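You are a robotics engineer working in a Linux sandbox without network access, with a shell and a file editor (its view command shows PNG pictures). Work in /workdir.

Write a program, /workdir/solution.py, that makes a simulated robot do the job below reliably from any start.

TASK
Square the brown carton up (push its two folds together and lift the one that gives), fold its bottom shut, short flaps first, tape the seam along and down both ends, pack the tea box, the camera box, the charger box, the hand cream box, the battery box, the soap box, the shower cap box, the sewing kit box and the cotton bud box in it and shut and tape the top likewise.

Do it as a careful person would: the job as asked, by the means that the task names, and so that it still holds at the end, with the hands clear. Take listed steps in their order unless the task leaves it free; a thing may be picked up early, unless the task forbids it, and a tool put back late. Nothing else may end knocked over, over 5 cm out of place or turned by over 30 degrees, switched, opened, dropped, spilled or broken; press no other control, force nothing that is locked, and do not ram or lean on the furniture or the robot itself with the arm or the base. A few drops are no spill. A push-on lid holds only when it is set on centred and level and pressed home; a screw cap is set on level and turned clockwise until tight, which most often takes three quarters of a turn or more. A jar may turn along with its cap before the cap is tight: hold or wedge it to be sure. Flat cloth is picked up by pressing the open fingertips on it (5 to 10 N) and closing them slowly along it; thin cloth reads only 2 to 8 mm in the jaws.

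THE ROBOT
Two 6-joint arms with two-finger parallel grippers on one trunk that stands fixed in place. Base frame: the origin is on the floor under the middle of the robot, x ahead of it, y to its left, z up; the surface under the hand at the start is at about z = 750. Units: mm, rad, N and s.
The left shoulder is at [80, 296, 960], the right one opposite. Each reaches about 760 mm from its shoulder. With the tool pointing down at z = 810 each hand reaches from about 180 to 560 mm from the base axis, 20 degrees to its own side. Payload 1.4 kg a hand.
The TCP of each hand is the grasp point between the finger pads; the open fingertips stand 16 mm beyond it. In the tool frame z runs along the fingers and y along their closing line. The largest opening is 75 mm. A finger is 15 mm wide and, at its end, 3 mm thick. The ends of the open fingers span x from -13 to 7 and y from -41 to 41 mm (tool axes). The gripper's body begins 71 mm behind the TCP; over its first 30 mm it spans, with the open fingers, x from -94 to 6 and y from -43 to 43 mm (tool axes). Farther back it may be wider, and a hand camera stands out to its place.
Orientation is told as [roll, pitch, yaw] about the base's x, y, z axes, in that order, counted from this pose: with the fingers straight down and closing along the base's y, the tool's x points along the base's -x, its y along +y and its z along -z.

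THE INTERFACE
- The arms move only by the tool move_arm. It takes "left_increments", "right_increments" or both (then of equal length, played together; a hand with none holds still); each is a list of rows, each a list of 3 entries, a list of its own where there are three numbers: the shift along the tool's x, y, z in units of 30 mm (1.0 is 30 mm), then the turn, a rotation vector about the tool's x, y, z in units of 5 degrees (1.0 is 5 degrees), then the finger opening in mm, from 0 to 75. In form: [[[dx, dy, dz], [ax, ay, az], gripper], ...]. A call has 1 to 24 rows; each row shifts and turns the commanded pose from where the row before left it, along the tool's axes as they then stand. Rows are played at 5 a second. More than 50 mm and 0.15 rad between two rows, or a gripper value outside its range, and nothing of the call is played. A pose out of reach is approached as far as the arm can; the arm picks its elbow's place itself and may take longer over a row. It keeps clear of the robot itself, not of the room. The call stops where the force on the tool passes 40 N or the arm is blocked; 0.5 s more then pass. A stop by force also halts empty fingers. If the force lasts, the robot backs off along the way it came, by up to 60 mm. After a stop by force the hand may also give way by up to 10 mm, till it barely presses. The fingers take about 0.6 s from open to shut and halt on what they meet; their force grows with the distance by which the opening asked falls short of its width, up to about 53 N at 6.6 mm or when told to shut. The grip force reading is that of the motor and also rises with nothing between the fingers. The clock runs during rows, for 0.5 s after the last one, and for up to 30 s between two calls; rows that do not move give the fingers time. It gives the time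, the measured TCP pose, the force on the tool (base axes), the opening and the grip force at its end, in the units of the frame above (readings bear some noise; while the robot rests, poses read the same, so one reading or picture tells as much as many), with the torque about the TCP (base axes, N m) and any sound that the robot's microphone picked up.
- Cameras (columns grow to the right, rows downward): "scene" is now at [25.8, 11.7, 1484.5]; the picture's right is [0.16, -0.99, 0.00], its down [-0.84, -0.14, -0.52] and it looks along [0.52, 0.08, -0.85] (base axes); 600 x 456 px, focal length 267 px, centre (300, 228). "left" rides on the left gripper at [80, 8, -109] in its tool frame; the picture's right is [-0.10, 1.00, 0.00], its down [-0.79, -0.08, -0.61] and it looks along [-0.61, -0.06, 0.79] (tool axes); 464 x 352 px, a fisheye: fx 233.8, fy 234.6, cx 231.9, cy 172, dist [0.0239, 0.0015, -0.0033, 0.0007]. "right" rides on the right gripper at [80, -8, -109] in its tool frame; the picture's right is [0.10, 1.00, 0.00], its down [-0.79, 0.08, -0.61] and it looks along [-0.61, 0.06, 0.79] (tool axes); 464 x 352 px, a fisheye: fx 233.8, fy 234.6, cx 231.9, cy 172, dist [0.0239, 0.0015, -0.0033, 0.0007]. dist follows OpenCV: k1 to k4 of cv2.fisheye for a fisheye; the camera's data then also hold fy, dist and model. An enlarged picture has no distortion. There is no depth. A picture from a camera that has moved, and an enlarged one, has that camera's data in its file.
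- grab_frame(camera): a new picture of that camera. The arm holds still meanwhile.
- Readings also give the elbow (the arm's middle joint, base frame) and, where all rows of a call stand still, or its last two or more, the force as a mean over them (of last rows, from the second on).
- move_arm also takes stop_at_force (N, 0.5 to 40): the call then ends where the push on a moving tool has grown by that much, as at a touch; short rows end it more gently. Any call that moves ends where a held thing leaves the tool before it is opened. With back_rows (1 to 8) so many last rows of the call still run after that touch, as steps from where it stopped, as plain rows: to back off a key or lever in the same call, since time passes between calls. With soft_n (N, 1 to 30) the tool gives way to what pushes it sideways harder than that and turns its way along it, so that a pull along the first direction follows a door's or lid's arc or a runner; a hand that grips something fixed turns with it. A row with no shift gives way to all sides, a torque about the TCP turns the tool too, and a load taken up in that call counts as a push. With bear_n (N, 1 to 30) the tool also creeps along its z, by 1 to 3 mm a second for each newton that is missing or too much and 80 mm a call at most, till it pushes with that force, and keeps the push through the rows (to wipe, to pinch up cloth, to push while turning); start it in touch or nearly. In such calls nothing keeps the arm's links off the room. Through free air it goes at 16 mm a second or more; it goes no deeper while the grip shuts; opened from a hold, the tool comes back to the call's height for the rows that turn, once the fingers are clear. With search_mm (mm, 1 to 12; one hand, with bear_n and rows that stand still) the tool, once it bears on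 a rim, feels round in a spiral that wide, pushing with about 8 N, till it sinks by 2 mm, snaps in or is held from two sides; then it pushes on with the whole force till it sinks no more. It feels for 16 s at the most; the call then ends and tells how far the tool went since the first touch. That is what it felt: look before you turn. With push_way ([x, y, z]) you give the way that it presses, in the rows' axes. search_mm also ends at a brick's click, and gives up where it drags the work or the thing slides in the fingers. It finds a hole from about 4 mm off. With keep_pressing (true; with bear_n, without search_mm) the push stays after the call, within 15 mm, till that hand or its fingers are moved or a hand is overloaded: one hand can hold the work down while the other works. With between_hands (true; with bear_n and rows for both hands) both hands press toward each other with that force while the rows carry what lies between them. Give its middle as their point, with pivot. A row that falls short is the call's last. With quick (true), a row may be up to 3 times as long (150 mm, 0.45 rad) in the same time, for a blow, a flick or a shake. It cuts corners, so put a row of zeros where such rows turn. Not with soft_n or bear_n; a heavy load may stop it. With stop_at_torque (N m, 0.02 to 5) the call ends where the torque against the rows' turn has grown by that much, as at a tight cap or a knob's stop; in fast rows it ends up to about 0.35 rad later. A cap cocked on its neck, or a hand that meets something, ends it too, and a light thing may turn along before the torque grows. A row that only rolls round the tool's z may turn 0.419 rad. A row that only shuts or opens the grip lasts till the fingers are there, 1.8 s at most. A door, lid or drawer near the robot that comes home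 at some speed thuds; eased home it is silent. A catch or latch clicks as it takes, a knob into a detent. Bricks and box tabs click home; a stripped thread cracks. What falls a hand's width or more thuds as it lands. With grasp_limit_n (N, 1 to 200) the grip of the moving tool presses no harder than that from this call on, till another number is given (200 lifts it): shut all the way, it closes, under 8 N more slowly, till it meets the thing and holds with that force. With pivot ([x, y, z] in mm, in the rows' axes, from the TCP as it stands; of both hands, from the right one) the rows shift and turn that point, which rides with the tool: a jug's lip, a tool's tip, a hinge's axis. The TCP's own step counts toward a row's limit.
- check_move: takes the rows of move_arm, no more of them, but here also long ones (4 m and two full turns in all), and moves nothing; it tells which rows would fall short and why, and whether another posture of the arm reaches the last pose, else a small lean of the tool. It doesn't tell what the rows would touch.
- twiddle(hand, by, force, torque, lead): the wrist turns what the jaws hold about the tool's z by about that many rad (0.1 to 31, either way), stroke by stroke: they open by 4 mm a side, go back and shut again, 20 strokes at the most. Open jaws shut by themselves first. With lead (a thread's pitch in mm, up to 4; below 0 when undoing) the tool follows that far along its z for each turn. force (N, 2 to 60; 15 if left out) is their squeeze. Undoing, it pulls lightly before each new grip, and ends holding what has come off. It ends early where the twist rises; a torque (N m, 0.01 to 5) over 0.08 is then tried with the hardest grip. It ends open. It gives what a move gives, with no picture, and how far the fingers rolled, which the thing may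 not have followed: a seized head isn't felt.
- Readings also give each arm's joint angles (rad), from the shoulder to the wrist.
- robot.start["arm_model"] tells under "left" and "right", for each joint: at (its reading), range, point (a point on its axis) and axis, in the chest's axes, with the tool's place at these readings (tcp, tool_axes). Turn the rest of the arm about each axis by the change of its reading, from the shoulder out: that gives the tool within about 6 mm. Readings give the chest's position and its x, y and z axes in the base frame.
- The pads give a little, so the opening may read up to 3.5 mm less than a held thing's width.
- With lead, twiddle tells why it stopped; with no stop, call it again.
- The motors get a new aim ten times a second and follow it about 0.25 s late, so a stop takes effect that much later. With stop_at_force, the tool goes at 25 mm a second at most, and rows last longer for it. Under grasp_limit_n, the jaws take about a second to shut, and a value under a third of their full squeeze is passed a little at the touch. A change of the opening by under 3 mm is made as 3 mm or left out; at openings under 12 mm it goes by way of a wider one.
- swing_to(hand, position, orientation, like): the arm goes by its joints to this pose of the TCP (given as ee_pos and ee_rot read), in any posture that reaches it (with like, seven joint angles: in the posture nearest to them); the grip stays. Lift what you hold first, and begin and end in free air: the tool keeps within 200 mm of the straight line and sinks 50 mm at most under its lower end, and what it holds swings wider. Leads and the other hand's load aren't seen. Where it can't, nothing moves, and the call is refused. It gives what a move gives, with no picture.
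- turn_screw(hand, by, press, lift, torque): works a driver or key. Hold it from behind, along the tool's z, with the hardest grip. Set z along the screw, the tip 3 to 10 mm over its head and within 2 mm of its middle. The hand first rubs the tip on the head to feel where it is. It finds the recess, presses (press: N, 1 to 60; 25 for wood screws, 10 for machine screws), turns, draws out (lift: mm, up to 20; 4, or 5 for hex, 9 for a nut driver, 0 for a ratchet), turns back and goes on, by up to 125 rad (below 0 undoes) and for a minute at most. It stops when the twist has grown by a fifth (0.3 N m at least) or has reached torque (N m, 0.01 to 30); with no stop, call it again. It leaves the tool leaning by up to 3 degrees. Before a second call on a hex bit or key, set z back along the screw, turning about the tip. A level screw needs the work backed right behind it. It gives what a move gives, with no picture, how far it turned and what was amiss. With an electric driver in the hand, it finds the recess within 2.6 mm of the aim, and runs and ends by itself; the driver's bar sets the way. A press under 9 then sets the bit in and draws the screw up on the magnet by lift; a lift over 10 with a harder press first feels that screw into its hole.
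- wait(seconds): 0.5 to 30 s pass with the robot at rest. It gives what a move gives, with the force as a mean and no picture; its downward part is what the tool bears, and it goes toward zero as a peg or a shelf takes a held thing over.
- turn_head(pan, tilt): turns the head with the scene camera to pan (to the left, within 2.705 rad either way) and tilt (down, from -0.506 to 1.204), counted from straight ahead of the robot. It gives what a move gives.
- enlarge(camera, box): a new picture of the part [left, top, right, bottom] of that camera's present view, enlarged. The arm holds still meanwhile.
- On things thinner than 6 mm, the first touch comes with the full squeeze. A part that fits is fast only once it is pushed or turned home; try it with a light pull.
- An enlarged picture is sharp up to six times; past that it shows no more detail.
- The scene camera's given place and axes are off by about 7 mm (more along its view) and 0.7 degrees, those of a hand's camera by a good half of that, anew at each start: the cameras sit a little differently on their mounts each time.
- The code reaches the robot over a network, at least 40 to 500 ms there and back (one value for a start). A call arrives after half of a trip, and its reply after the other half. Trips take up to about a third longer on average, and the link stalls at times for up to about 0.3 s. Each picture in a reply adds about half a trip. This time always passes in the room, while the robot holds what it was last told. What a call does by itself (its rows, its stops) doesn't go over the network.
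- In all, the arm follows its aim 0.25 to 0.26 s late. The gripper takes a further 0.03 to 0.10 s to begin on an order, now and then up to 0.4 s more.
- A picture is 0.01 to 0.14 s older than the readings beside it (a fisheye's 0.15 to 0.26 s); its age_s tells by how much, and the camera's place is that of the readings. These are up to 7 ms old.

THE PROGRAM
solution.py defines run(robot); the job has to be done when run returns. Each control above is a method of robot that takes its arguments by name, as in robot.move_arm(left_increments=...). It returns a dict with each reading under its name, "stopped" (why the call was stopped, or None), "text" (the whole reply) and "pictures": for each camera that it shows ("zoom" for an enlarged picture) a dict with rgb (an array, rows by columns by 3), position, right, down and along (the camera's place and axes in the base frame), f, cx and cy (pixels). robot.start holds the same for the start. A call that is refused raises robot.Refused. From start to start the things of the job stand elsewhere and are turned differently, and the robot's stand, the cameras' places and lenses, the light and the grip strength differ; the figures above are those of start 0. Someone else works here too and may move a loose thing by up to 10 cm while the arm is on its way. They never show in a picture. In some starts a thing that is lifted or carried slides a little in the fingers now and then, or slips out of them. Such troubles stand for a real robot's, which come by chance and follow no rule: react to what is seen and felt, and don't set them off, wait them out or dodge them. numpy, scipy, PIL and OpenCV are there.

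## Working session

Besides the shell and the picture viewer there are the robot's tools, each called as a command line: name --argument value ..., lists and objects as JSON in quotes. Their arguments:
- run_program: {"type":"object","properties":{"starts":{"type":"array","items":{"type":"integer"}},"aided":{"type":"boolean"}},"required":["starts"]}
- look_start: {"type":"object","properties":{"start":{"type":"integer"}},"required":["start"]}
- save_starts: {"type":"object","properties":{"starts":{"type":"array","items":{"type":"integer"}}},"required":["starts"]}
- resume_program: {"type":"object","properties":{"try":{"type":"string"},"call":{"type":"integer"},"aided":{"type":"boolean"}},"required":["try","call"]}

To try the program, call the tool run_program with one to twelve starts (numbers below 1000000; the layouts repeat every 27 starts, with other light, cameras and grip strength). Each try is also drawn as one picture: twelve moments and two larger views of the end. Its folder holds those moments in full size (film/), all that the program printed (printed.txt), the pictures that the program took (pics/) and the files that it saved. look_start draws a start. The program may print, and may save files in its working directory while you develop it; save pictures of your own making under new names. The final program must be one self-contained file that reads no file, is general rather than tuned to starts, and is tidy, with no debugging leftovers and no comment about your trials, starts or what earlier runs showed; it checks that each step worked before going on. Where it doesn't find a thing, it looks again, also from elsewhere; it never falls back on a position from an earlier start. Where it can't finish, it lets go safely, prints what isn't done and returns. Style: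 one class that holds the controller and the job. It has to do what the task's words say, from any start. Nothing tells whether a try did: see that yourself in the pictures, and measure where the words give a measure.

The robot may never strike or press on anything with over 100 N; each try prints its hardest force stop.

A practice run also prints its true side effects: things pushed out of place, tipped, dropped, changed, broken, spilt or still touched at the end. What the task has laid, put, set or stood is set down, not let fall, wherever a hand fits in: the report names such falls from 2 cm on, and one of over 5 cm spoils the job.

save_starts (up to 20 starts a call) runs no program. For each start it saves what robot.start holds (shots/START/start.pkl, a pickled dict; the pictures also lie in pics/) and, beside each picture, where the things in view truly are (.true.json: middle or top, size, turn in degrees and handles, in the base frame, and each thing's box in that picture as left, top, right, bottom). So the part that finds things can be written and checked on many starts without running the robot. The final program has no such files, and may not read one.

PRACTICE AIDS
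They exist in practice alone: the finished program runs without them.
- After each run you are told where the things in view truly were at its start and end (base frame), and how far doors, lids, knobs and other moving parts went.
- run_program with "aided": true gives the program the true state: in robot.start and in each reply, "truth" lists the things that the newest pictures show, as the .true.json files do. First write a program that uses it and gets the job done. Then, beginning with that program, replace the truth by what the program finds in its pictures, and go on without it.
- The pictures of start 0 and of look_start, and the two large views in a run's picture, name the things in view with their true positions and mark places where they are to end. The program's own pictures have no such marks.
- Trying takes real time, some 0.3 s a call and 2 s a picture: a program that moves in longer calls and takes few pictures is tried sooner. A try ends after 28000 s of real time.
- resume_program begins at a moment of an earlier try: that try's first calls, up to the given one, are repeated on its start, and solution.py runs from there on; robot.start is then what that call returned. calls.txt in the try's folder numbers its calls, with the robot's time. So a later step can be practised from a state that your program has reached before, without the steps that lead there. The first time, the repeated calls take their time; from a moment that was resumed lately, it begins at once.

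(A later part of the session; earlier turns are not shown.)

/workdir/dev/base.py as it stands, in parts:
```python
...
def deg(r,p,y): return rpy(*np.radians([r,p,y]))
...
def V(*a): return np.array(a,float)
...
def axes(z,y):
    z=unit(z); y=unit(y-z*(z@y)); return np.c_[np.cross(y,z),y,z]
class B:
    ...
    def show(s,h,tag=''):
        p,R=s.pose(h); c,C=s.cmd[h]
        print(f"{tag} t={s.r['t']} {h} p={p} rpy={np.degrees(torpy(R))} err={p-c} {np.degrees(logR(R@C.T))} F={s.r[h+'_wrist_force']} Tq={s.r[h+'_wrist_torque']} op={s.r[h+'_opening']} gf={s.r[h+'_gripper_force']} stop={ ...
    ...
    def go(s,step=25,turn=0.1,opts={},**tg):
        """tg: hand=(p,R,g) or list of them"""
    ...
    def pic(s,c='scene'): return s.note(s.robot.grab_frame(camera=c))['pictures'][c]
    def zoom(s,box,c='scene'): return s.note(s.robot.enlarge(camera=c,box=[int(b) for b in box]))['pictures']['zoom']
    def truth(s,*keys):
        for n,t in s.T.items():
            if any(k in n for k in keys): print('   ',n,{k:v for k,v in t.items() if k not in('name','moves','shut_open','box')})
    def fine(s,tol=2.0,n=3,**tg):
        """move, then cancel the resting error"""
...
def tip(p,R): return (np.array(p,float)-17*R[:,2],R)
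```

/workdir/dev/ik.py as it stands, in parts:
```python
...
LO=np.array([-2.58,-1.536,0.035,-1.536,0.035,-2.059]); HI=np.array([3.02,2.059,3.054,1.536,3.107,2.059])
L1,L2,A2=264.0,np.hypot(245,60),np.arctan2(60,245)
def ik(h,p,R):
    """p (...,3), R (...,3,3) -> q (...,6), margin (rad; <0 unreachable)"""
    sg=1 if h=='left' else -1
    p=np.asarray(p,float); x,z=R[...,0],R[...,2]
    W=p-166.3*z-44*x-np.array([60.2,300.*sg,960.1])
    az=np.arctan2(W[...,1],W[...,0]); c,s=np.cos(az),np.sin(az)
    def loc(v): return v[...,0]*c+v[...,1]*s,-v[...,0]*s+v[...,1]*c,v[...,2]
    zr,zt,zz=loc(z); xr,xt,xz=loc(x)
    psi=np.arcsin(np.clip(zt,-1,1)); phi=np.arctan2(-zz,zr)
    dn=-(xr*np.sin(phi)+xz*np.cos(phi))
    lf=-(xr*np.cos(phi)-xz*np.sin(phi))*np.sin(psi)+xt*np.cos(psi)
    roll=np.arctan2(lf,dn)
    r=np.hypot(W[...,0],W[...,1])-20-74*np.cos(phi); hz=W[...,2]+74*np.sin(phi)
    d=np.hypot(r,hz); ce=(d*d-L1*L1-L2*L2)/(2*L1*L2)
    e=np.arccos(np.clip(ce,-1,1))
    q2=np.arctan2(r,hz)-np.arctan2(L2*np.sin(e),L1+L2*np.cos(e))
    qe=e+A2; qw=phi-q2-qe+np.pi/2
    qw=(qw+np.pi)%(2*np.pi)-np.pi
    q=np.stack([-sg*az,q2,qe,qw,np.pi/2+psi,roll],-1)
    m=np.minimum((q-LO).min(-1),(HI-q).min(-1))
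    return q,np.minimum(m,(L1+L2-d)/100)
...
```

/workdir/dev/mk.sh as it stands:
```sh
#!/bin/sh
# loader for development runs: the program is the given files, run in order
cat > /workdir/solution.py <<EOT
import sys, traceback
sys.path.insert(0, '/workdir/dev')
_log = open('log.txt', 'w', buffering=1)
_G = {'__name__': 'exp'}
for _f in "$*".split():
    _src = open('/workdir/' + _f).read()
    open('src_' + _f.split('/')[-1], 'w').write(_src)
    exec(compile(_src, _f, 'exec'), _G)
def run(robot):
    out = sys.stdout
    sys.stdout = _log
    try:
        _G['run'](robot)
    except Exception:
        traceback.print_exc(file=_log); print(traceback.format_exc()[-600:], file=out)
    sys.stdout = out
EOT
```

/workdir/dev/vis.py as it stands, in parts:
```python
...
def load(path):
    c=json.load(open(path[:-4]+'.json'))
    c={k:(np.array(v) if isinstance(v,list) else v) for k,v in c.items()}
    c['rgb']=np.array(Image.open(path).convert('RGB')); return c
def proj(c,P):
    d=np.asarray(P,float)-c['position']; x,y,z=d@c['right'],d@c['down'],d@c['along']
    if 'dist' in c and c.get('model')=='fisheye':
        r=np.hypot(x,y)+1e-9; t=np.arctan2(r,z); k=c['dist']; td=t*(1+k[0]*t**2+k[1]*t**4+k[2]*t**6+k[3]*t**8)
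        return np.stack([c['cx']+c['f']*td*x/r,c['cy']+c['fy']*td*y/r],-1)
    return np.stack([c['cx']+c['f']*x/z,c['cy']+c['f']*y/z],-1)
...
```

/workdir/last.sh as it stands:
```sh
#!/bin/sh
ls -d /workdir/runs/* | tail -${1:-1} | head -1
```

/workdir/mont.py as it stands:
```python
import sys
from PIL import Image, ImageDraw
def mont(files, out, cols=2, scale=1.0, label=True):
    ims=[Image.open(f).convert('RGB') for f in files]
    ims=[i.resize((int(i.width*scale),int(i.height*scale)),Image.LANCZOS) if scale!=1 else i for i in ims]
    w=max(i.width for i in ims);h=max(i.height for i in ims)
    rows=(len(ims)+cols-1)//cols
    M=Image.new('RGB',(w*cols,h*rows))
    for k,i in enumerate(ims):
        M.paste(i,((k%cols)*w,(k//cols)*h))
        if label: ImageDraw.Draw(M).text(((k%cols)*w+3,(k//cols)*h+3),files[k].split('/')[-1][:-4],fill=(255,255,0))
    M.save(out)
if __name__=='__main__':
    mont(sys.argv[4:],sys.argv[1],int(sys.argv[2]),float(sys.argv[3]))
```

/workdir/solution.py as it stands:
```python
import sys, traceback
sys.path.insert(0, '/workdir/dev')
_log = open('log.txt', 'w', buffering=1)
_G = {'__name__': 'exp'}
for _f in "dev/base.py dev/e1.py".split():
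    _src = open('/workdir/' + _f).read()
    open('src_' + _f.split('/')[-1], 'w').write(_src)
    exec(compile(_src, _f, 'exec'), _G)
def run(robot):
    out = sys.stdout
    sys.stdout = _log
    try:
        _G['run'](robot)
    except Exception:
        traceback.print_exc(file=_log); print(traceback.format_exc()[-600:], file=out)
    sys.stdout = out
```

```bash
cd /workdir; sed -i 's/np.pi\/2+psi,roll\],-1)/np.pi\/2+sg*psi,-sg*roll],-1)/' dev/ik.py; cat > tmp/t.py <<'EOF'
import sys; sys.path.insert(0,'/workdir/dev')
from base import *; from ik import ik
# gun frame G: columns a,b,n.  grasp: tool in gun frame
def tool_in_gun(theta,rev=False):
    t=np.radians(theta); z=V(np.sin(t),0,-np.cos(t)); y=V(0,-1 if rev else 1,0); return axes(z,y)
ROLLER=V(208,-33,0)
def pose(roller,trav,lean,T):
    d=V(np.cos(trav),np.sin(trav),0); l=np.radians(lean)
    a=-V(0,0,1)*np.cos(l)-d*np.sin(l); b=-d*np.cos(l)+V(0,0,1)*np.sin(l)
    G=np.c_[a,b,np.cross(a,b)]
    return roller-G@ROLLER,G@T
for th,rev in ((0,0),(30,0),(45,0),(55,0),(0,1)):
  T=tool_in_gun(th,rev)
  for ztop in (855,936):
    res=[]
    for cx in range(300,560,40):
      for cy in range(-300,60,40):
        for tr in range(0,360,10):
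            t=np.radians(tr); d=V(np.cos(t),np.sin(t),0); C=V(cx,cy,ztop)
            path=[(-132,-50,0),(-132,40,10),(-100,12,20),(0,12,40),(132,12,55),(132,-60,55),(132,-60,25)]
            P=[pose(C+d*u+V(0,0,z),t,l,T) for u,z,l in path]
            q,m=ik('right',np.array([p for p,_ in P]),np.array([R for _,R in P]))
            rr=min(np.hypot(p[0]-60,p[1]+300) for p,_ in P)
            if m.min()>0.1 and np.abs(np.diff(q,axis=0)).max()<1.2: res.append((cx,cy,tr,round(m.min(),2),int(rr)))
    print(th,rev,ztop,len(res),'trav',sorted(set(r[2] for r in res)))
    for cx in range(500,290,-40):
        print('   ',cx,[ (lambda v:f'{min(v)}-{max(v)}' if v else '-')([r[2] for r in res if r[0]==cx and r[1]==cy]) for cy in range(20,-301,-40)])
EOF
python3 tmp/t.py
```

```text
0 0 855 0 trav []
    500 ['-', '-', '-', '-', '-', '-', '-', '-', '-']
    460 ['-', '-', '-', '-', '-', '-', '-', '-', '-']
    420 ['-', '-', '-', '-', '-', '-', '-', '-', '-']
    380 ['-', '-', '-', '-', '-', '-', '-', '-', '-']
    340 ['-', '-', '-', '-', '-', '-', '-', '-', '-']
    300 ['-', '-', '-', '-', '-', '-', '-', '-', '-']
0 0 936 0 trav []
    500 ['-', '-', '-', '-', '-', '-', '-', '-', '-']
    460 ['-', '-', '-', '-', '-', '-', '-', '-', '-']
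    420 ['-', '-', '-', '-', '-', '-', '-', '-', '-']
    380 ['-', '-', '-', '-', '-', '-', '-', '-', '-']
    340 ['-', '-', '-', '-', '-', '-', '-', '-', '-']
    300 ['-', '-', '-', '-', '-', '-', '-', '-', '-']
30 0 855 0 trav []
    500 ['-', '-', '-', '-', '-', '-', '-', '-', '-']
    460 ['-', '-', '-', '-', '-', '-', '-', '-', '-']
    420 ['-', '-', '-', '-', '-', '-', '-', '-', '-']
    380 ['-', '-', '-', '-', '-', '-', '-', '-', '-']
    340 ['-', '-', '-', '-', '-', '-', '-', '-', '-']
    300 ['-', '-', '-', '-', '-', '-', '-', '-', '-']
30 0 936 0 trav []
    500 ['-', '-', '-', '-', '-', '-', '-', '-', '-']
    460 ['-', '-', '-', '-', '-', '-', '-', '-', '-']
    420 ['-', '-', '-', '-', '-', '-', '-', '-', '-']
    380 ['-', '-', '-', '-', '-', '-', '-', '-', '-']
    340 ['-', '-', '-', '-', '-', '-', '-', '-', '-']
    300 ['-', '-', '-', '-', '-', '-', '-', '-', '-']
45 0 855 0 trav []
    500 ['-', '-', '-', '-', '-', '-', '-', '-', '-']
    460 ['-', '-', '-', '-', '-', '-', '-', '-', '-']
    420 ['-', '-', '-', '-', '-', '-', '-', '-', '-']
    380 ['-', '-', '-', '-', '-', '-', '-', '-', '-']
    340 ['-', '-', '-', '-', '-', '-', '-', '-', '-']
    300 ['-', '-', '-', '-', '-', '-', '-', '-', '-']
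45 0 936 0 trav []
    500 ['-', '-', '-', '-', '-', '-', '-', '-', '-']
    460 ['-', '-', '-', '-', '-', '-', '-', '-', '-']
    420 ['-', '-', '-', '-', '-', '-', '-', '-', '-']
    380 ['-', '-', '-', '-', '-', '-', '-', '-', '-']
    340 ['-', '-', '-', '-', '-', '-', '-', '-', '-']
    300 ['-', '-', '-', '-', '-', '-', '-', '-', '-']
55 0 855 0 trav []
    500 ['-', '-', '-', '-', '-', '-', '-', '-', '-']
    460 ['-', '-', '-', '-', '-', '-', '-', '-', '-']
    420 ['-', '-', '-', '-', '-', '-', '-', '-', '-']
    380 ['-', '-', '-', '-', '-', '-', '-', '-', '-']
    340 ['-', '-', '-', '-', '-', '-', '-', '-', '-']
    300 ['-', '-', '-', '-', '-', '-', '-', '-', '-']
55 0 936 0 trav []
    500 ['-', '-', '-', '-', '-', '-', '-', '-', '-']
    460 ['-', '-', '-', '-', '-', '-', '-', '-', '-']
    420 ['-', '-', '-', '-', '-', '-', '-', '-', '-']
    380 ['-', '-', '-', '-', '-', '-', '-', '-', '-']
    340 ['-', '-', '-', '-', '-', '-', '-', '-', '-']
    300 ['-', '-', '-', '-', '-', '-', '-', '-', '-']
0 1 855 277 trav [60, 70, 80, 90, 100, 110, 120, 130, 140, 150, 160]
    500 ['110-150', '110-150', '100-140', '90-130', '90-130', '80-120', '70-120', '70-110', '60-110']
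    460 ['110-150', '100-150', '100-140', '90-130', '80-130', '80-120', '70-110', '60-110', '60-100']
    420 ['110-150', '100-150', '100-140', '90-130', '80-130', '70-120', '70-110', '70-110', '70-100']
    380 ['110-150', '100-150', '90-140', '90-130', '90-130', '90-120', '90-110', '80-100', '80-100']
    340 ['110-150', '100-150', '100-140', '110-130', '100-130', '100-120', '100-100', '90-90', '80-80']
    300 ['110-160', '110-150', '120-140', '120-140', '110-120', '110-110', '-', '-', '-']
0 1 936 408 trav [50, 60, 70, 80, 90, 100, 110, 120, 130, 140, 150, 160, 170, 180]
    500 ['120-160', '110-160', '100-160', '100-160', '90-150', '80-140', '80-140', '70-130', '70-130']
    460 ['120-170', '110-170', '100-160', '90-150', '90-150', '80-140', '70-140', '70-130', '60-120']
    420 ['110-170', '110-170', '100-160', '90-150', '80-150', '70-140', '70-130', '60-130', '50-120']
    380 ['110-170', '110-170', '100-160', '90-150', '80-150', '70-140', '70-130', '60-120', '50-120']
    340 ['110-170', '100-170', '90-160', '90-150', '80-150', '80-140', '70-100', '70-90', '60-80']
    300 ['110-180', '100-170', '100-160', '90-160', '90-150', '90-110', '90-90', '80-80', '70-70']
```

```bash
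cd /workdir
cat > dev/e1.py <<'EOF'
from vis import proj
from ik import ik
TG=axes(V(0,0,-1),V(0,-1,0))
ROLLER=V(208,-33,0)
def gpose(roller,trav,lean):
    trav=np.radians(trav)
    d=V(np.cos(trav),np.sin(trav),0); l=np.radians(lean)
    a=-V(0,0,1)*np.cos(l)-d*np.sin(l); b=-d*np.cos(l)+V(0,0,1)*np.sin(l)
    G=np.c_[a,b,np.cross(a,b)]
    return roller-G@ROLLER,G@TG
def run(robot):
    s=B(robot)
    c=s.r['pictures']['scene']
    def zo(P,w):
        u=proj(c,P); s.zoom([u[0]-w,u[1]-w*.76,u[0]+w,u[1]+w*.76])
    RL=deg(-20,0,0)
    s.go(right=(V(420,-481,850),deg(0,0,0),60),left=tip((470,30,850),RL)+(0,))
    s.go(right=(V(420,-481,772),deg(0,0,0),60),left=tip((470,30,740),RL),step=12)
    s.go(right=(None,None,0))
    s.go(right=[(V(420,-481,820),),(V(420,-545,820),deg(0,0,48)),(V(420,-545,780),),(None,None,60),(V(420,-545,880),)],step=15)
    s.pic(); g=s.T['blue tape gun']; print(g)
    y=np.radians(g['yaw']); h=np.array(g['handles'][0])+27*V(np.cos(y),np.sin(y),0); R=deg(0,0,g['yaw']-180)
    s.go(right=(V(420,-545,880),deg(0,0,-40)),turn=.14); s.fine(right=(h+V(0,0,60),R))
    s.go(right=(s.cmd['right'][0]+V(0,0,-64),),step=10); s.show('right'); s.pic('right')
    s.go(right=(None,None,0)); s.show('right'); s.pic('right'); s.truth('gun')
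    s.go(right=(s.cmd['right'][0]+V(0,0,200),),step=15)
    s.go(right=[(V(450,-450,1050),deg(-45,0,-100)),gpose(V(540,-310,850),90,20)],step=20); s.show('right'); s.pic(); s.truth('gun')
    def at(y,z,lean=20): return gpose(V(540,y,z),90,lean)
    s.fine(right=at(-310,800)); s.show('right'); zo([540,-300,780],70); s.truth('gun')
    off=s.cmd['right'][0]-at(-310,800)[0]; dR=s.cmd['right'][1]@at(-310,800)[1].T
    def A(*a): p,Q=at(*a); return (p+off,dR@Q)
    s.go(right=A(-310,750),step=8); s.show('right'); zo([540,-300,780],70)
    for y in (-270,-230,-180):
        s.go(right=A(y,750),step=8); s.show('right'); zo([540,y-30,780],70); s.truth('gun')
    s.go(right=A(-180,830),step=8); s.show('right'); zo([540,-220,780],70)
EOF
dev/mk.sh dev/base.py dev/e1.py
```

```text
(no output)
```

run_program --starts '[1]' --aided true

```text
start 1: the program ran to its end; ended at 47 s after 33 calls; force stops 0; side effects: post carton left is still touched; post gun is still touched; picture: runs/013_start1/film.png
truly, at the start (base frame, mm): brown carton middle [470.0, -60.0, 752.0], turned -90.0 degrees; tea box middle [409.0, 318.0, 773.0], turned -147.0 degrees; brown carton inside top [425.0, -60.0, 838.0], turned -90.0 degrees; camera box middle [517.0, 304.0, 772.0], turned 94.0 degrees; charger box middle [616.0, 211.0, 767.0], turned -134.0 degrees; hand cream box middle [540.0, 130.0, 768.0], turned -87.0 degrees; battery box middle [711.0, -104.0, 764.0], turned -3.0 degrees; soap box middle [449.0, 214.0, 762.0], turned 11.0 degrees; shower cap box middle [713.0, 95.0, 762.0], turned -14.0 degrees; sewing kit box middle [340.0, 221.0, 760.0], turned 140.0 degrees; cotton bud box middle [660.0, -239.0, 761.0], turned 65.0 degrees; blue tape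 gun middle [488.0, -461.0, 779.0], turned 2.0 degrees; brown carton back bottom flap middle [376.0, -230.0, 762.0], turned to 0.0 degrees (shut 90.0, open 0.0); brown carton left bottom flap middle [380.0, -25.0, 759.0], turned to 0.0 degrees (shut 90.0, open 0.0); brown carton left wall middle [470.0, -25.0, 759.0], turned to 2.0 degrees (shut 90.0, open 0.0); brown carton front bottom flap middle [376.0, -60.0, 752.0], turned to 0.0 degrees (shut 90.0, open 0.0)
truly, at the end (base frame, mm): brown carton middle [471.0, -62.0, 752.0], turned -90.0 degrees; tea box middle [409.0, 318.0, 773.0], turned -147.0 degrees; brown carton inside top [426.0, -62.0, 838.0], turned -90.0 degrees; camera box middle [517.0, 304.0, 772.0], turned 94.0 degrees; charger box middle [616.0, 211.0, 767.0], turned -134.0 degrees; hand cream box middle [540.0, 130.0, 768.0], turned -87.0 degrees; battery box middle [711.0, -104.0, 764.0], turned -3.0 degrees; soap box middle [449.0, 214.0, 762.0], turned 11.0 degrees; shower cap box middle [713.0, 95.0, 762.0], turned -14.0 degrees; sewing kit box middle [340.0, 221.0, 760.0], turned 140.0 degrees; cotton bud box middle [660.0, -239.0, 761.0], turned 65.0 degrees; brown carton left wall middle [471.0, -27.0, 759.0], turned to 2.0 degrees (shut 90.0, open 0.0); blue tape gun middle [686.0, -613.0, 1083.0], turned -128.0 degrees; brown carton left top flap middle [561.0, -27.0, 759.0], turned to 0.0 degrees (shut 90.0, open 0.0); brown carton left bottom flap middle [381.0, -26.0, 759.0], turned to 0.0 degrees (shut 90.0, open 0.0); brown carton front top flap middle [565.0, -62.0, 752.0], turned to 0.0 degrees (shut 90.0, open 0.0)
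truly, parts that move: brown carton back bottom flap turns from 90 (shut) to 0 (open) degrees: 0 at the start, 0 to 0 on the way, 0 at the end; brown carton left bottom flap turns from 90 (shut) to 0 (open) degrees: 0 at the start, 0 to 0 on the way, 0 at the end; brown carton left wall turns from 90 (shut) to 0 (open) degrees: 2 at the start, 2 to 2 on the way, 2 at the end; brown carton front bottom flap turns from 90 (shut) to 0 (open) degrees: 0 at the start, 0 to 0 on the way, 0 at the end; brown carton left top flap turns from 90 (shut) to 0 (open) degrees: 0 at the start, 0 to 0 on the way, 0 at the end; brown carton front top flap turns from 90 (shut) to 0 (open) degrees: 0 at the start, 0 to 0 on the way, 0 at the end
```

```bash
cd /workdir; D=$(./last.sh); cat $D/log.txt; python3 mont.py tmp/a.png 4 0.66 $(ls $D/pics/*.png | tail -n +4)
```

```text
{'name': 'blue tape gun', 'centre': [454.0, -482.0, 779.0], 'size': [307.0, 125.0, 58.0], 'yaw': 46.0, 'tilt': 0, 'foot_top_z': [750.0, 808.0], 'handles': [[402.0, -561.0, 779.0]]}
 t=24.3 right p=[ 423.2 -545.   788.1] rpy=[   1.72    0.23 -134.19] err=[ 2.75 -0.02  6.38] [-0.47 -0.53  0.33] F=[-1.8, 1.1, 0.9] Tq=[0.05, 0.04, 0.05] op=59.9 gf=0.0 stop=None
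 t=26.2 right p=[ 421.6 -543.7  788.1] rpy=[   1.32    0.17 -133.9 ] err=[1.15 1.28 6.38] [-0.23 -0.21  0.62] F=[-0.3, 0.3, 3.5] Tq=[0.07, 0.18, 0.05] op=21.8 gf=55.9 stop=None
    blue tape gun {'centre': [457.0, -484.0, 779.0], 'size': [307.0, 125.0, 58.0], 'yaw': 44.0, 'tilt': 0, 'foot_top_z': [750.0, 808.0], 'handles': [[401.0, -561.0, 779.0]]}
 t=34.2 right p=[ 497.6 -584.6  996.8] rpy=[  38.62  -68.18 -119.29] err=[ -42.4  -314.73  -59.94] [ 39.86  -9.51 -80.54] F=[8.7, -1.7, -3.6] Tq=[-0.06, 0.04, 0.04] op=21.8 gf=56.2 stop=None
    blue tape gun {'centre': [496.0, -569.0, 926.0], 'size': [307.0, 125.0, 58.0], 'yaw': 56.0, 'tilt': 74, 'foot_top_z': [760.0, 1092.0], 'handles': [[493.0, -596.0, 1017.0]]}
 t=40.2 right p=[ 735.  -576.3 1128. ] rpy=[-87.72 -78.09  71.51] err=[  460.76 -1046.66   278.67] [  52.21  -10.96 -108.52] F=[-3.8, 1.0, -4.8] Tq=[0.1, -0.11, -0.01] op=21.8 gf=55.7 stop=None
    blue tape gun {'centre': [734.0, -601.0, 1053.0], 'size': [307.0, 125.0, 58.0], 'yaw': -117.0, 'tilt': 89, 'foot_top_z': [892.0, 1215.0], 'handles': [[745.0, -572.0, 1143.0]]}
 t=41.3 right p=[ 737.3 -574.5 1126.4] rpy=[-88.18 -78.09  72.02] err=[  463.06 -1044.86   327.07] [  52.28  -11.01 -108.42] F=[-0.1, 0.1, -2.2] Tq=[0.1, -0.07, 0.04] op=21.8 gf=56.0 stop=None
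 t=42.2 right p=[ 737.3 -574.5 1126.4] rpy=[-88.18 -78.09  72.02] err=[  463.06 -1084.86   327.07] [  52.28  -11.01 -108.42] F=[-1.8, 0.2, -3.8] Tq=[0.13, -0.06, 0.04] op=21.8 gf=56.5 stop=None
    blue tape gun {'centre': [736.0, -599.0, 1052.0], 'size': [307.0, 125.0, 58.0], 'yaw': -116.0, 'tilt': 89, 'foot_top_z': [890.0, 1213.0], 'handles': [[747.0, -570.0, 1142.0]]}
 t=43.1 right p=[ 737.3 -574.5 1126.4] rpy=[-88.18 -78.09  72.02] err=[  463.06 -1124.86   327.07] [  52.28  -11.01 -108.42] F=[-1.0, -0.8, -2.8] Tq=[0.14, -0.04, 0.01] op=21.8 gf=56.2 stop=None
    blue tape gun {'centre': [736.0, -599.0, 1052.0], 'size': [307.0, 125.0, 58.0], 'yaw': -116.0, 'tilt': 89, 'foot_top_z': [890.0, 1213.0], 'handles': [[747.0, -570.0, 1142.0]]}
 t=44.0 right p=[ 737.3 -574.5 1126.4] rpy=[-88.18 -78.09  72.02] err=[  463.06 -1174.86   327.07] [  52.28  -11.01 -108.42] F=[-0.5, 0.8, -3.1] Tq=[0.13, -0.05, 0.05] op=21.8 gf=56.5 stop=None
    blue tape gun {'centre': [736.0, -599.0, 1052.0], 'size': [307.0, 125.0, 58.0], 'yaw': -116.0, 'tilt': 89, 'foot_top_z': [890.0, 1213.0], 'handles': [[747.0, -570.0, 1142.0]]}
 t=46.7 right p=[ 685.8 -590.7 1157.8] rpy=[-79.98 -78.21  63.83] err=[  411.56 -1191.06   278.47] [  51.32   -9.5  -109.4 ] F=[6.7, -3.2, -1.5] Tq=[0.12, -0.05, -0.04] op=21.8 gf=55.8 stop=None
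```

View /workdir/tmp/a.png

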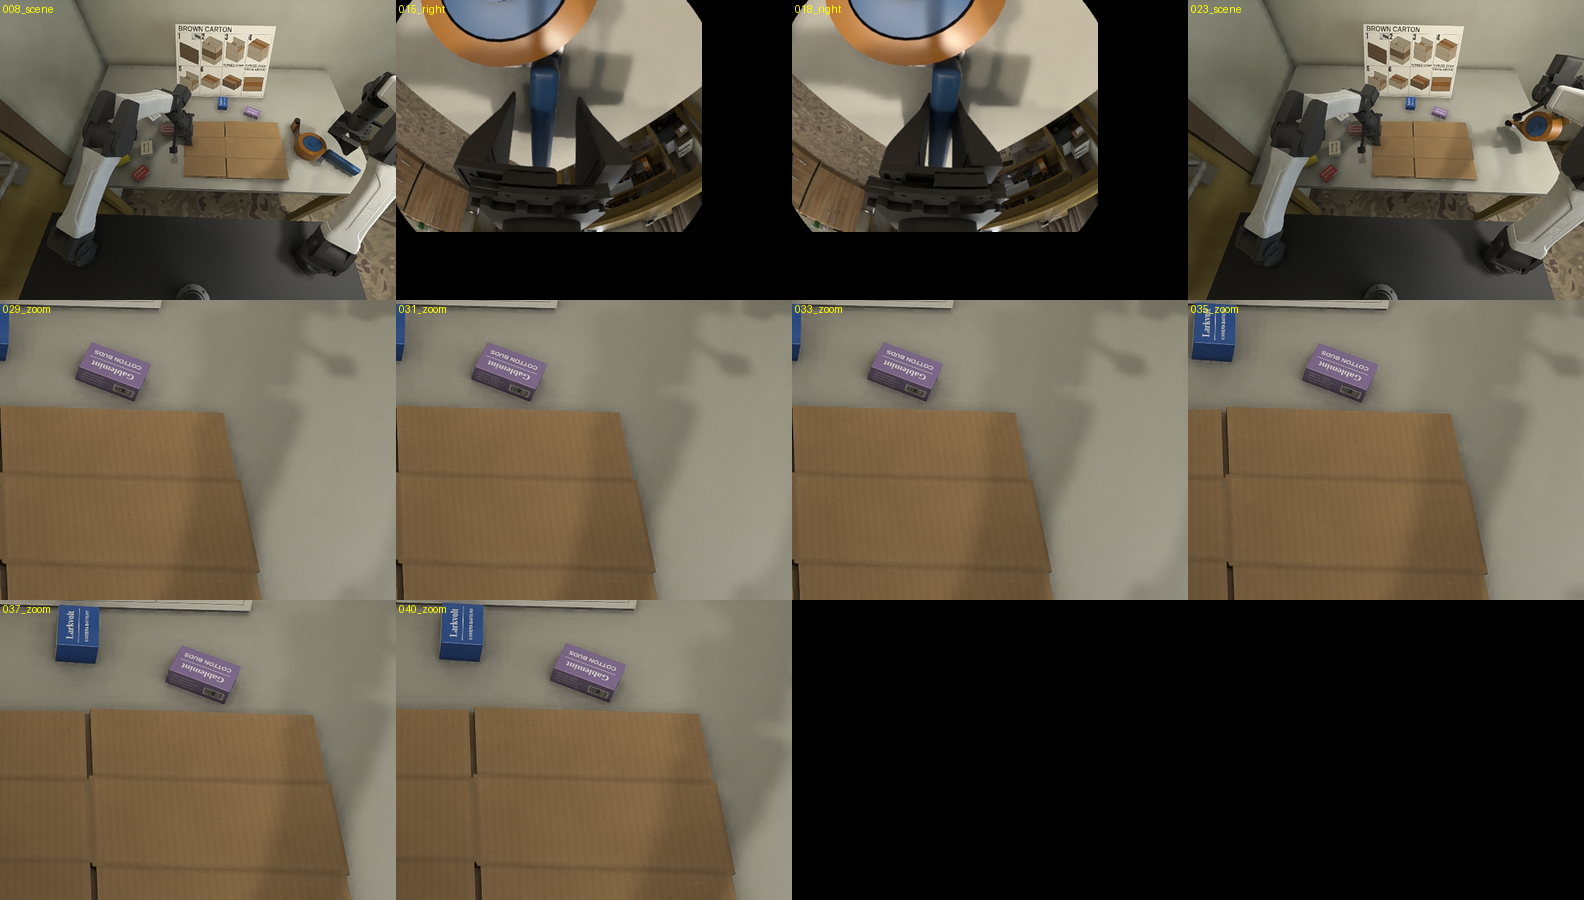

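```bash
cd /workdir; cat > dev/base.py <<'EOF'
import numpy as np, pickle, json, time, os, glob
from scipy.spatial.transform import Rotation as Rot
from ik import ik, L1, L2, A2, LO, HI
from vis import proj, ray, hit
np.set_printoptions(precision=1,suppress=True,linewidth=170)
R0=np.diag([-1.,1,-1])
def rpy(r,p,y): return Rot.from_euler('xyz',[r,p,y]).as_matrix()@R0
def deg(r,p,y): return rpy(*np.radians([r,p,y]))
def torpy(R): return Rot.from_matrix(R@R0).as_euler('xyz',suppress_warnings=True) if 0 else Rot.from_matrix(R@R0).as_euler('xyz')
def rv(v): return Rot.from_rotvec(v).as_matrix()
def logR(R): return Rot.from_matrix(R).as_rotvec()
def V(*a): return np.array(a,float)
def unit(v): return np.asarray(v,float)/np.linalg.norm(v)
def axes(z,y):
    z=unit(z); y=unit(y-z*(z@y)); return np.c_[np.cross(y,z),y,z]
Z=V(0,0,1)
def fk(h,q):
    sg=1 if h=='left' else -1
    az=-sg*q[0]; e=q[2]-A2; phi=q[1]+q[2]+q[3]-np.pi/2
    r=20+L1*np.sin(q[1])+L2*np.sin(q[1]+e)+74*np.cos(phi); z=L1*np.cos(q[1])+L2*np.cos(q[1]+e)-74*np.sin(phi)
    R=Rot.from_euler('ZYZX',[az,phi,0,0][:3]).as_matrix() if 0 else rv(V(0,0,az))@rv(V(0,phi,0))@rv(V(0,0,sg*(q[4]-np.pi/2)))@np.array([[0,0,1.],[0,1,0],[-1,0,0]])@rv(V(0,0,-sg*q[5]))
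    return V(60.2+r*np.cos(az),300*sg+r*np.sin(az),960.1+z)+166.3*R[:,2]+44*R[:,0],R
def tip(p,R): return (np.array(p,float)-17*R[:,2],R)
class B:
    def __init__(s,robot,resume=None):
        s.robot=robot; s.r=robot.start; s.cmd={}; s.grip={}; s.T={}; s.n=0; s.mem={}
        s.note(s.r); s.n=0
        for h in ('left','right'):
            s.cmd[h]=s.pose(h); s.grip[h]=min(75,s.r[h+'_opening'])
        if resume:
            s.cmd,s.grip,s.mem,s.n,s.T=pickle.load(open(glob.glob(f'/workdir/runs/{resume[0]:03d}_*/ck_{resume[1]}.pkl')[0],'rb'))
    def ck(s,tag=''):
        pickle.dump((s.cmd,s.grip,s.mem,s.n,s.T),open(f'ck_{s.n}.pkl','wb')); print('--ck',s.n,tag,'t',s.r['t'])
    def note(s,r):
        s.n+=1
        if 'left_ee_pos' in r: s.r=r
        for t in r.get('truth') or []: s.T[t['name']]=t
        return r
    def pose(s,h): return np.array(s.r[h+'_ee_pos']),rpy(*s.r[h+'_ee_rot'])
    def q(s,h): return np.array(s.r[h+'_joint angles'])[[0,1,3,4,5,6]]
    def show(s,h,tag=''):
        p,R=s.pose(h); c,C=s.cmd[h]
        print(f"{tag} {h[0]} p={p} err={p-c} {np.degrees(logR(R@C.T))} F={s.r[h+'_wrist_force']} op={s.r[h+'_opening']}")
    def rows(s,h,seq):
        p0,Q0=s.cmd[h]; out=[]
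        for p,R,g in seq:
            out.append([list(map(float,Q0.T@(p-p0)/30)),list(map(float,logR(Q0.T@R)/np.radians(5))),float(g)]); p0,Q0=p,R
        return out
    def play(s,seqs,opts={}):
        n=max(map(len,seqs.values()))
        seqs={h:v+[v[-1]]*(n-len(v)) for h,v in seqs.items()}
        for h,v in seqs.items():
            q,m=ik(h,np.array([w[0] for w in v]),np.array([w[1] for w in v]))
            if m.min()<0: k=m.argmin(); raise RuntimeError(f'unreachable {h} row {k}/{n} {v[k][0]} q={np.degrees(q[k])} m={m[k]:.2f}')
        rows={h:s.rows(h,v) for h,v in seqs.items()}
        for i in range(0,n,24):
            r=s.note(s.robot.move_arm(**{h+'_increments':rows[h][i:i+24] for h in seqs},**opts))
            if r['stopped']: break
        for h,v in seqs.items():
            s.cmd[h]=v[-1][:2]; s.grip[h]=v[-1][2]
            if r['stopped']: print('STOP',r['stopped']); s.cmd[h]=s.pose(h)
        return r
    def fill(s,h,v):
        v=v if isinstance(v,list) else [v]
        p,R=s.cmd[h]; g=s.grip[h]; W=[(p,R,g)]
        for w in v:
            w=tuple(w)+(None,)*(3-len(w))
            p=p if w[0] is None else np.array(w[0],float); R=R if w[1] is None else w[1]; g=g if w[2] is None else w[2]
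            W.append((p,R,g))
        return W
    def go(s,step=30,turn=0.12,opts={},**tg):
        W={h:s.fill(h,v) for h,v in tg.items()}
        seqs={h:[] for h in W}
        for i in range(1,max(map(len,W.values()))):
            seg={h:(w[min(i-1,len(w)-1)],w[min(i,len(w)-1)]) for h,w in W.items()}
            n=max(max(1,int(np.ceil(np.linalg.norm(b[0]-a[0])/step-1e-6)),int(np.ceil(np.linalg.norm(logR(a[1].T@b[1]))/turn)),3 if abs(a[2]-b[2])>1 else 1) for a,b in seg.values())
            for h,(a,b) in seg.items():
                w=logR(a[1].T@b[1]); seqs[h]+=[(a[0]+(b[0]-a[0])*k/n,a[1]@rv(w*k/n),b[2]) for k in range(1,n+1)]
        return s.play(seqs,opts)
    def joint(s,step=40,turn=0.13,**tg):
        seqs={}
        for h,v in tg.items():
            W=s.fill(h,v); seqs[h]=[]
            for a,b in zip(W,W[1:]):
                qa,qb=ik(h,*a[:2])[0],ik(h,*b[:2])[0]
                if ik(h,*b[:2])[1]<0: raise RuntimeError(f'unreachable {h} {b[0]} {np.degrees(qb)}')
                P=[fk(h,qa+(qb-qa)*k/20) for k in range(21)]
                n=max(1,int(np.ceil(20*max(max(np.linalg.norm(u[0]-w[0])/step,np.linalg.norm(logR(u[1].T@w[1]))/turn) for u,w in zip(P,P[1:])))))
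                seqs[h]+=[fk(h,qa+(qb-qa)*k/n)+(b[2],) for k in range(1,n+1)]
        return s.play(seqs)
    def settle(s,tol=2.0,n=3,**want):
        for _ in range(n):
            new={}
            for h,(p,R) in want.items():
                q,Q=s.pose(h); e=p-q; w=logR(R@Q.T)
                if np.linalg.norm(e)>tol or np.linalg.norm(w)>0.02: new[h]=(s.cmd[h][0]+0.8*e,rv(0.8*w)@s.cmd[h][1])
            if not new: break
            s.go(**new)
    def fine(s,tol=2.0,n=3,**tg):
        s.go(**tg); s.settle(tol,n,**{h:s.cmd[h] for h in tg})
    def by(s,h,d): return (s.cmd[h][0]+np.asarray(d,float),)
    def pic(s,c='scene'):
        p=s.note(s.robot.grab_frame(camera=c))['pictures'][c]
        if c=='scene': s.mem['cam']={k:v for k,v in p.items() if k!='rgb'}
        return p
    def zoom(s,box,c='scene'): return s.note(s.robot.enlarge(camera=c,box=[int(b) for b in box]))['pictures']['zoom']
    def zo(s,P,w):
        if 'cam' not in s.mem: s.mem['cam']={k:v for k,v in s.robot.start['pictures']['scene'].items() if k!='rgb'}
        u=proj(s.mem['cam'],P); u=np.clip(u,[w,w*.76],[600-w,456-w*.76]); return s.zoom([u[0]-w,u[1]-w*.76,u[0]+w,u[1]+w*.76])
    def wait(s,t): return s.note(s.robot.wait(seconds=t))
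    def truth(s,*keys):
        for n,t in s.T.items():
            if any(k in n for k in keys): print('   ',n,{k:v for k,v in t.items() if k not in('name','moves','shut_open','box','size')})
    def ang(s):
        print('   ',{''.join(w[0] for w in n.replace('brown carton ','').replace('back','Back').split()):t['now'] for n,t in sorted(s.T.items()) if 'now' in t}, [s.T['brown carton'][k] for k in('centre','yaw','tilt')] if 'brown carton' in s.T else None); s.T={k:v for k,v in s.T.items() if 'carton' not in k}
EOF
cat > dev/gun.py <<'EOF'
TG=axes(V(0,0,-1),V(0,-1,0))
ROLLER=V(208,-33,0)
def gpose(roller,trav,lean):
    trav=np.radians(trav)
    d=V(np.cos(trav),np.sin(trav),0); l=np.radians(lean)
    a=-V(0,0,1)*np.cos(l)-d*np.sin(l); b=-d*np.cos(l)+V(0,0,1)*np.sin(l)
    G=np.c_[a,b,np.cross(a,b)]
    return roller-G@ROLLER,G@TG
EOF
python3 - <<'EOF'
import sys; sys.path.insert(0,'dev')
from base import *
for h in ('left','right'):
    q=V(.3,.4,1.2,.5,1.9,-.7); print(ik(h,*fk(h,q))[0]*10)
EOF
cat runs/013_start1/calls.txt | sed -n 10,20p | tr '\n' ';'
cat > dev/e1.py <<'EOF'
def run(robot):
    s=B(robot); s.grip={'left':0,'right':0}; s.n=15
    s.pic()
    s.go(right=s.by('right',(0,0,150)),step=20)
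    s.joint(right=[(V(520,-480,1080),deg(0,-50,-10)@rv(V(0,0,1.3))),gpose(V(540,-310,850),90,20)]); s.show('right'); s.pic(); s.truth('gun')
    def at(y,z,lean=20): return gpose(V(540,y,z),90,lean)
    s.fine(right=at(-310,800)); s.show('right'); s.zo([540,-300,780],70); s.truth('gun')
    off=s.cmd['right'][0]-at(-310,800)[0]; dR=s.cmd['right'][1]@at(-310,800)[1].T
    s.mem['off']=off,dR; s.ck()
    def A(*a): p,Q=at(*a); return (p+off,dR@Q)
    s.go(right=A(-310,750),step=8); s.show('right'); s.zo([540,-300,780],70)
    for y in (-270,-230,-180):
        s.go(right=A(y,750),step=8); s.show('right'); s.zo([540,y-30,780],70); s.truth('gun')
    s.ck()
    s.go(right=A(-180,830),step=8); s.show('right'); s.zo([540,-220,780],70)
    s.ck()
EOF
dev/mk.sh dev/base.py dev/gun.py dev/e1.py
```

```text
[ 3.  4. 12.  5. 19. -7.]
[ 3.  4. 12.  5. 19. -7.]
10 22.4 s move_arm;11 24.3 s move_arm;12 24.4 s grab_frame;13 26.2 s move_arm;14 26.3 s grab_frame;15 29.7 s move_arm;16 30.5 s move_arm;17 34.2 s move_arm;18 34.3 s grab_frame;19 35.3 s move_arm;20 38.5 s move_arm;
```

```bash
cd /workdir; sed -i 's/s.n=15/s.n=14/' dev/e1.py
```

```text
(no output)
```

resume_program --try "runs/013_start1" --call 14 --aided true

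```text
start 1: the program ran to its end; ended at 49 s after 20 calls; force stops 0; side effects: post carton left is still touched; post gun is still touched; picture: runs/014_start1/film.png
truly, at the start (base frame, mm): brown carton middle [470.0, -60.0, 752.0], turned -90.0 degrees; tea box middle [409.0, 318.0, 773.0], turned -147.0 degrees; brown carton inside top [425.0, -60.0, 838.0], turned -90.0 degrees; camera box middle [517.0, 304.0, 772.0], turned 94.0 degrees; charger box middle [616.0, 211.0, 767.0], turned -134.0 degrees; hand cream box middle [540.0, 130.0, 768.0], turned -87.0 degrees; battery box middle [711.0, -104.0, 764.0], turned -3.0 degrees; soap box middle [449.0, 214.0, 762.0], turned 11.0 degrees; shower cap box middle [713.0, 95.0, 762.0], turned -14.0 degrees; sewing kit box middle [340.0, 221.0, 760.0], turned 140.0 degrees; cotton bud box middle [660.0, -239.0, 761.0], turned 65.0 degrees; blue tape gun middle [488.0, -461.0, 779.0], turned 2.0 degrees; brown carton back bottom flap middle [376.0, -230.0, 762.0], turned to 0.0 degrees (shut 90.0, open 0.0); brown carton left bottom flap middle [380.0, -25.0, 759.0], turned to 0.0 degrees (shut 90.0, open 0.0); brown carton left wall middle [470.0, -25.0, 759.0], turned to 2.0 degrees (shut 90.0, open 0.0); brown carton front bottom flap middle [376.0, -60.0, 752.0], turned to 0.0 degrees (shut 90.0, open 0.0)
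truly, at the end (base frame, mm): brown carton middle [471.0, -61.0, 752.0], turned -90.0 degrees; tea box middle [409.0, 318.0, 773.0], turned -147.0 degrees; brown carton inside top [426.0, -61.0, 838.0], turned -90.0 degrees; camera box middle [517.0, 304.0, 772.0], turned 94.0 degrees; charger box middle [616.0, 211.0, 767.0], turned -134.0 degrees; hand cream box middle [540.0, 130.0, 768.0], turned -87.0 degrees; battery box middle [711.0, -104.0, 764.0], turned -3.0 degrees; soap box middle [449.0, 214.0, 762.0], turned 11.0 degrees; shower cap box middle [713.0, 95.0, 762.0], turned -14.0 degrees; sewing kit box middle [340.0, 221.0, 760.0], turned 140.0 degrees; cotton bud box middle [660.0, -239.0, 761.0], turned 65.0 degrees; brown carton left wall middle [471.0, -26.0, 759.0], turned to 2.0 degrees (shut 90.0, open 0.0); blue tape gun middle [551.0, -183.0, 964.0], turned -93.0 degrees; brown carton left top flap middle [561.0, -27.0, 759.0], turned to 0.0 degrees (shut 90.0, open 0.0); brown carton left bottom flap middle [381.0, -26.0, 759.0], turned to 0.0 degrees (shut 90.0, open 0.0); brown carton front top flap middle [564.0, -62.0, 752.0], turned to 0.0 degrees (shut 90.0, open 0.0)
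truly, parts that move: brown carton back bottom flap turns from 90 (shut) to 0 (open) degrees: 0 at the start, 0 to 0 on the way, 0 at the end; brown carton left bottom flap turns from 90 (shut) to 0 (open) degrees: 0 at the start, 0 to 0 on the way, 0 at the end; brown carton left wall turns from 90 (shut) to 0 (open) degrees: 2 at the start, 2 to 2 on the way, 2 at the end; brown carton front bottom flap turns from 90 (shut) to 0 (open) degrees: 0 at the start, 0 to 0 on the way, 0 at the end; brown carton left top flap turns from 90 (shut) to 0 (open) degrees: 0 at the start, 0 to 0 on the way, 0 at the end; brown carton front top flap turns from 90 (shut) to 0 (open) degrees: 0 at the start, 0 to 0 on the way, 0 at the end
```

```bash
cd /workdir; D=$(./last.sh); cat $D/log.txt; head -3 $D/calls.txt; tail -1 $D/calls.txt; python3 mont.py tmp/b.png 3 0.85 $(ls $D/pics/*.png | tail -n 6)
```

```text
 r p=[ 537.3 -272.3 1004.8] err=[ -2.7  -2.4 -51.9] [ 0.7  8.8 -0.5] F=[7.1, 1.3, -4.0] op=21.8
    blue tape gun {'centre': [535.0, -306.0, 940.0], 'yaw': -120.0, 'tilt': 81, 'foot_top_z': [772.0, 1107.0], 'handles': [[550.0, -262.0, 1023.0]]}
 r p=[ 538.5 -269.8  991.3] err=[ -4.5  -2.3 -56.6] [ 0.4  9.3 -0.5] F=[3.5, -0.6, -7.2] op=21.8
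    blue tape gun {'centre': [543.0, -306.0, 927.0], 'yaw': -101.0, 'tilt': 87, 'foot_top_z': [760.0, 1093.0], 'handles': [[549.0, -261.0, 1010.0]]}
--ck 24  t 38.6
 r p=[ 545.  -269.4  988.3] err=[ 2.  -1.9 -9.6] [ 1.3  2.  -0.4] F=[2.5, 0.3, 0.5] op=21.8
 r p=[ 541.5 -233.7  987.1] err=[ -1.5  -6.2 -10.8] [ 0.2  1.7 -0.9] F=[-5.1, -2.7, 2.1] op=21.8
    blue tape gun {'centre': [554.0, -271.0, 926.0], 'yaw': -78.0, 'tilt': 95, 'foot_top_z': [759.0, 1093.0], 'handles': [[549.0, -225.0, 1009.0]]}
 r p=[ 543.6 -193.3  987.1] err=[  0.6  -5.8 -10.8] [ 0.4  1.5 -0.7] F=[-2.8, -2.1, 0.7] op=21.8
    blue tape gun {'centre': [557.0, -230.0, 926.0], 'yaw': -77.0, 'tilt': 95, 'foot_top_z': [759.0, 1093.0], 'handles': [[551.0, -184.0, 1009.0]]}
 r p=[ 545.1 -142.7  986.9] err=[  2.1  -5.2 -11. ] [ 0.3  1.4 -0.8] F=[-2.8, -2.8, -0.1] op=21.8
    blue tape gun {'centre': [558.0, -180.0, 926.0], 'yaw': -77.0, 'tilt': 95, 'foot_top_z': [759.0, 1093.0], 'handles': [[552.0, -134.0, 1009.0]]}
--ck 32  t 46.2
 r p=[ 544.7 -142.9 1025.8] err=[  1.7  -5.4 -52.1] [-2.5  7.3 -0.8] F=[0.2, 0.3, -7.6] op=21.8
--ck 34  t 48.9
1 2.7 s move_arm
2 5.2 s move_arm
3 7.0 s move_arm
34 49.0 s enlarge
```

View /workdir/tmp/b.png

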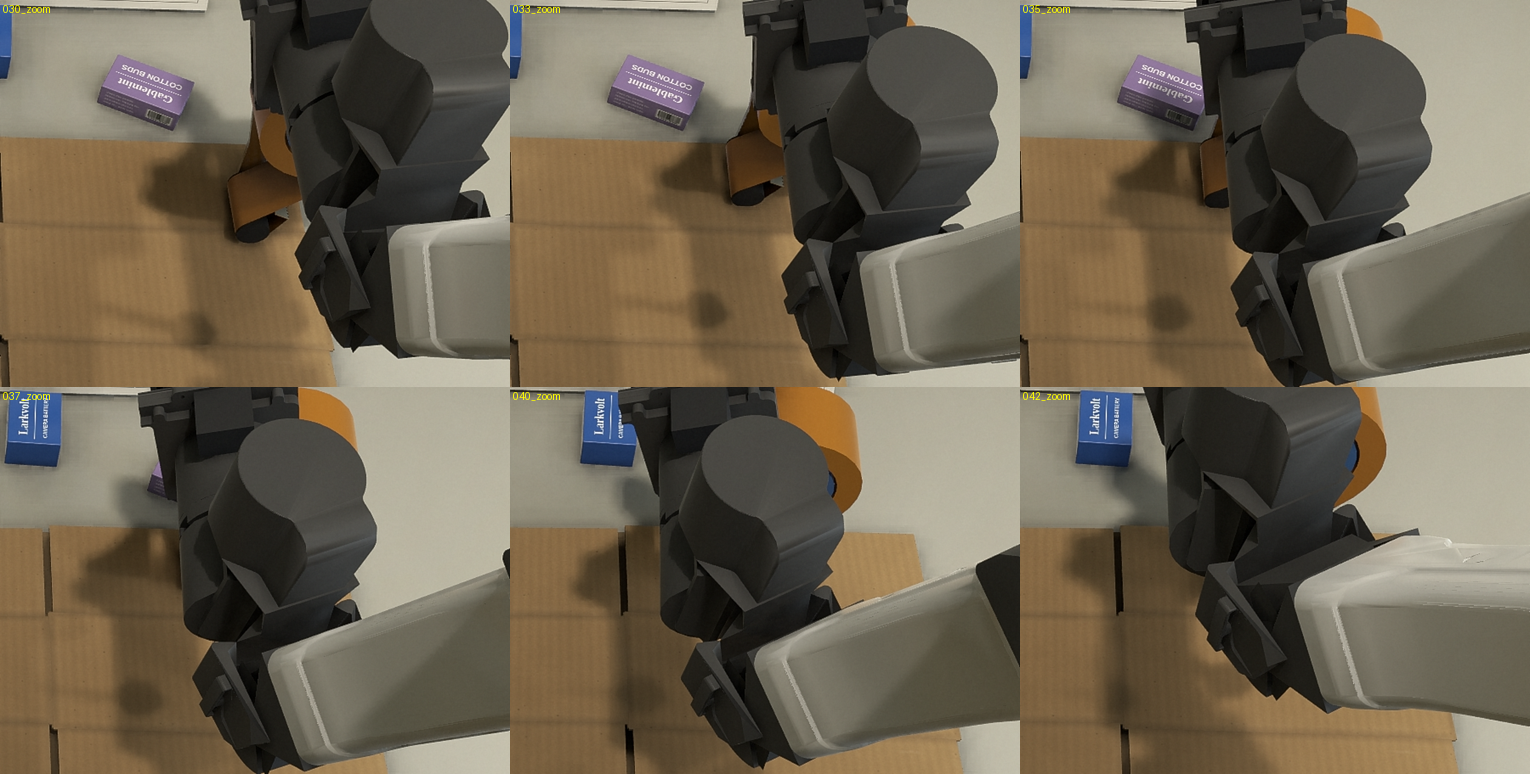

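```bash
cd /workdir; cat >> dev/base.py <<'EOF'
def lookpose(h,cam,target,up=Z):
    """tool pose that puts the hand camera at cam, looking at target (camera upside down as usual)"""
    sg=1 if h=='left' else -1
    al=unit(V(-.61,-.06*sg,.79)); rt=V(-.1*sg,1,0); rt=unit(rt-al*(al@rt)); Ct=np.c_[rt,np.cross(al,rt),al]
    d=unit(np.asarray(target,float)-cam); r=unit(np.cross(up,d)); R=np.c_[r,np.cross(d,r),d]@Ct.T
    return np.asarray(cam,float)-R@V(80,8*sg,-109),R
EOF
cat > dev/e1.py <<'EOF'
def run(robot):
    s=B(robot,(14,34))
    s.go(left=s.by('left',(0,0,100)))
    s.joint(left=lookpose('left',V(400,30,880),V(560,-200,880)))
    s.pic('left'); s.zoom([130,20,330,170],'left')
    off,dR=s.mem['off']
    def A(y,z,lean=20): p,Q=gpose(V(540,y,z),90,lean); return (p+off,dR@Q)
    s.go(right=A(-180,880),step=8); s.show('right'); s.zoom([130,20,330,170],'left');s.pic('left')
    s.zo([540,-220,780],70)
EOF
dev/mk.sh dev/base.py dev/gun.py dev/e1.py
```

```text
(no output)
```

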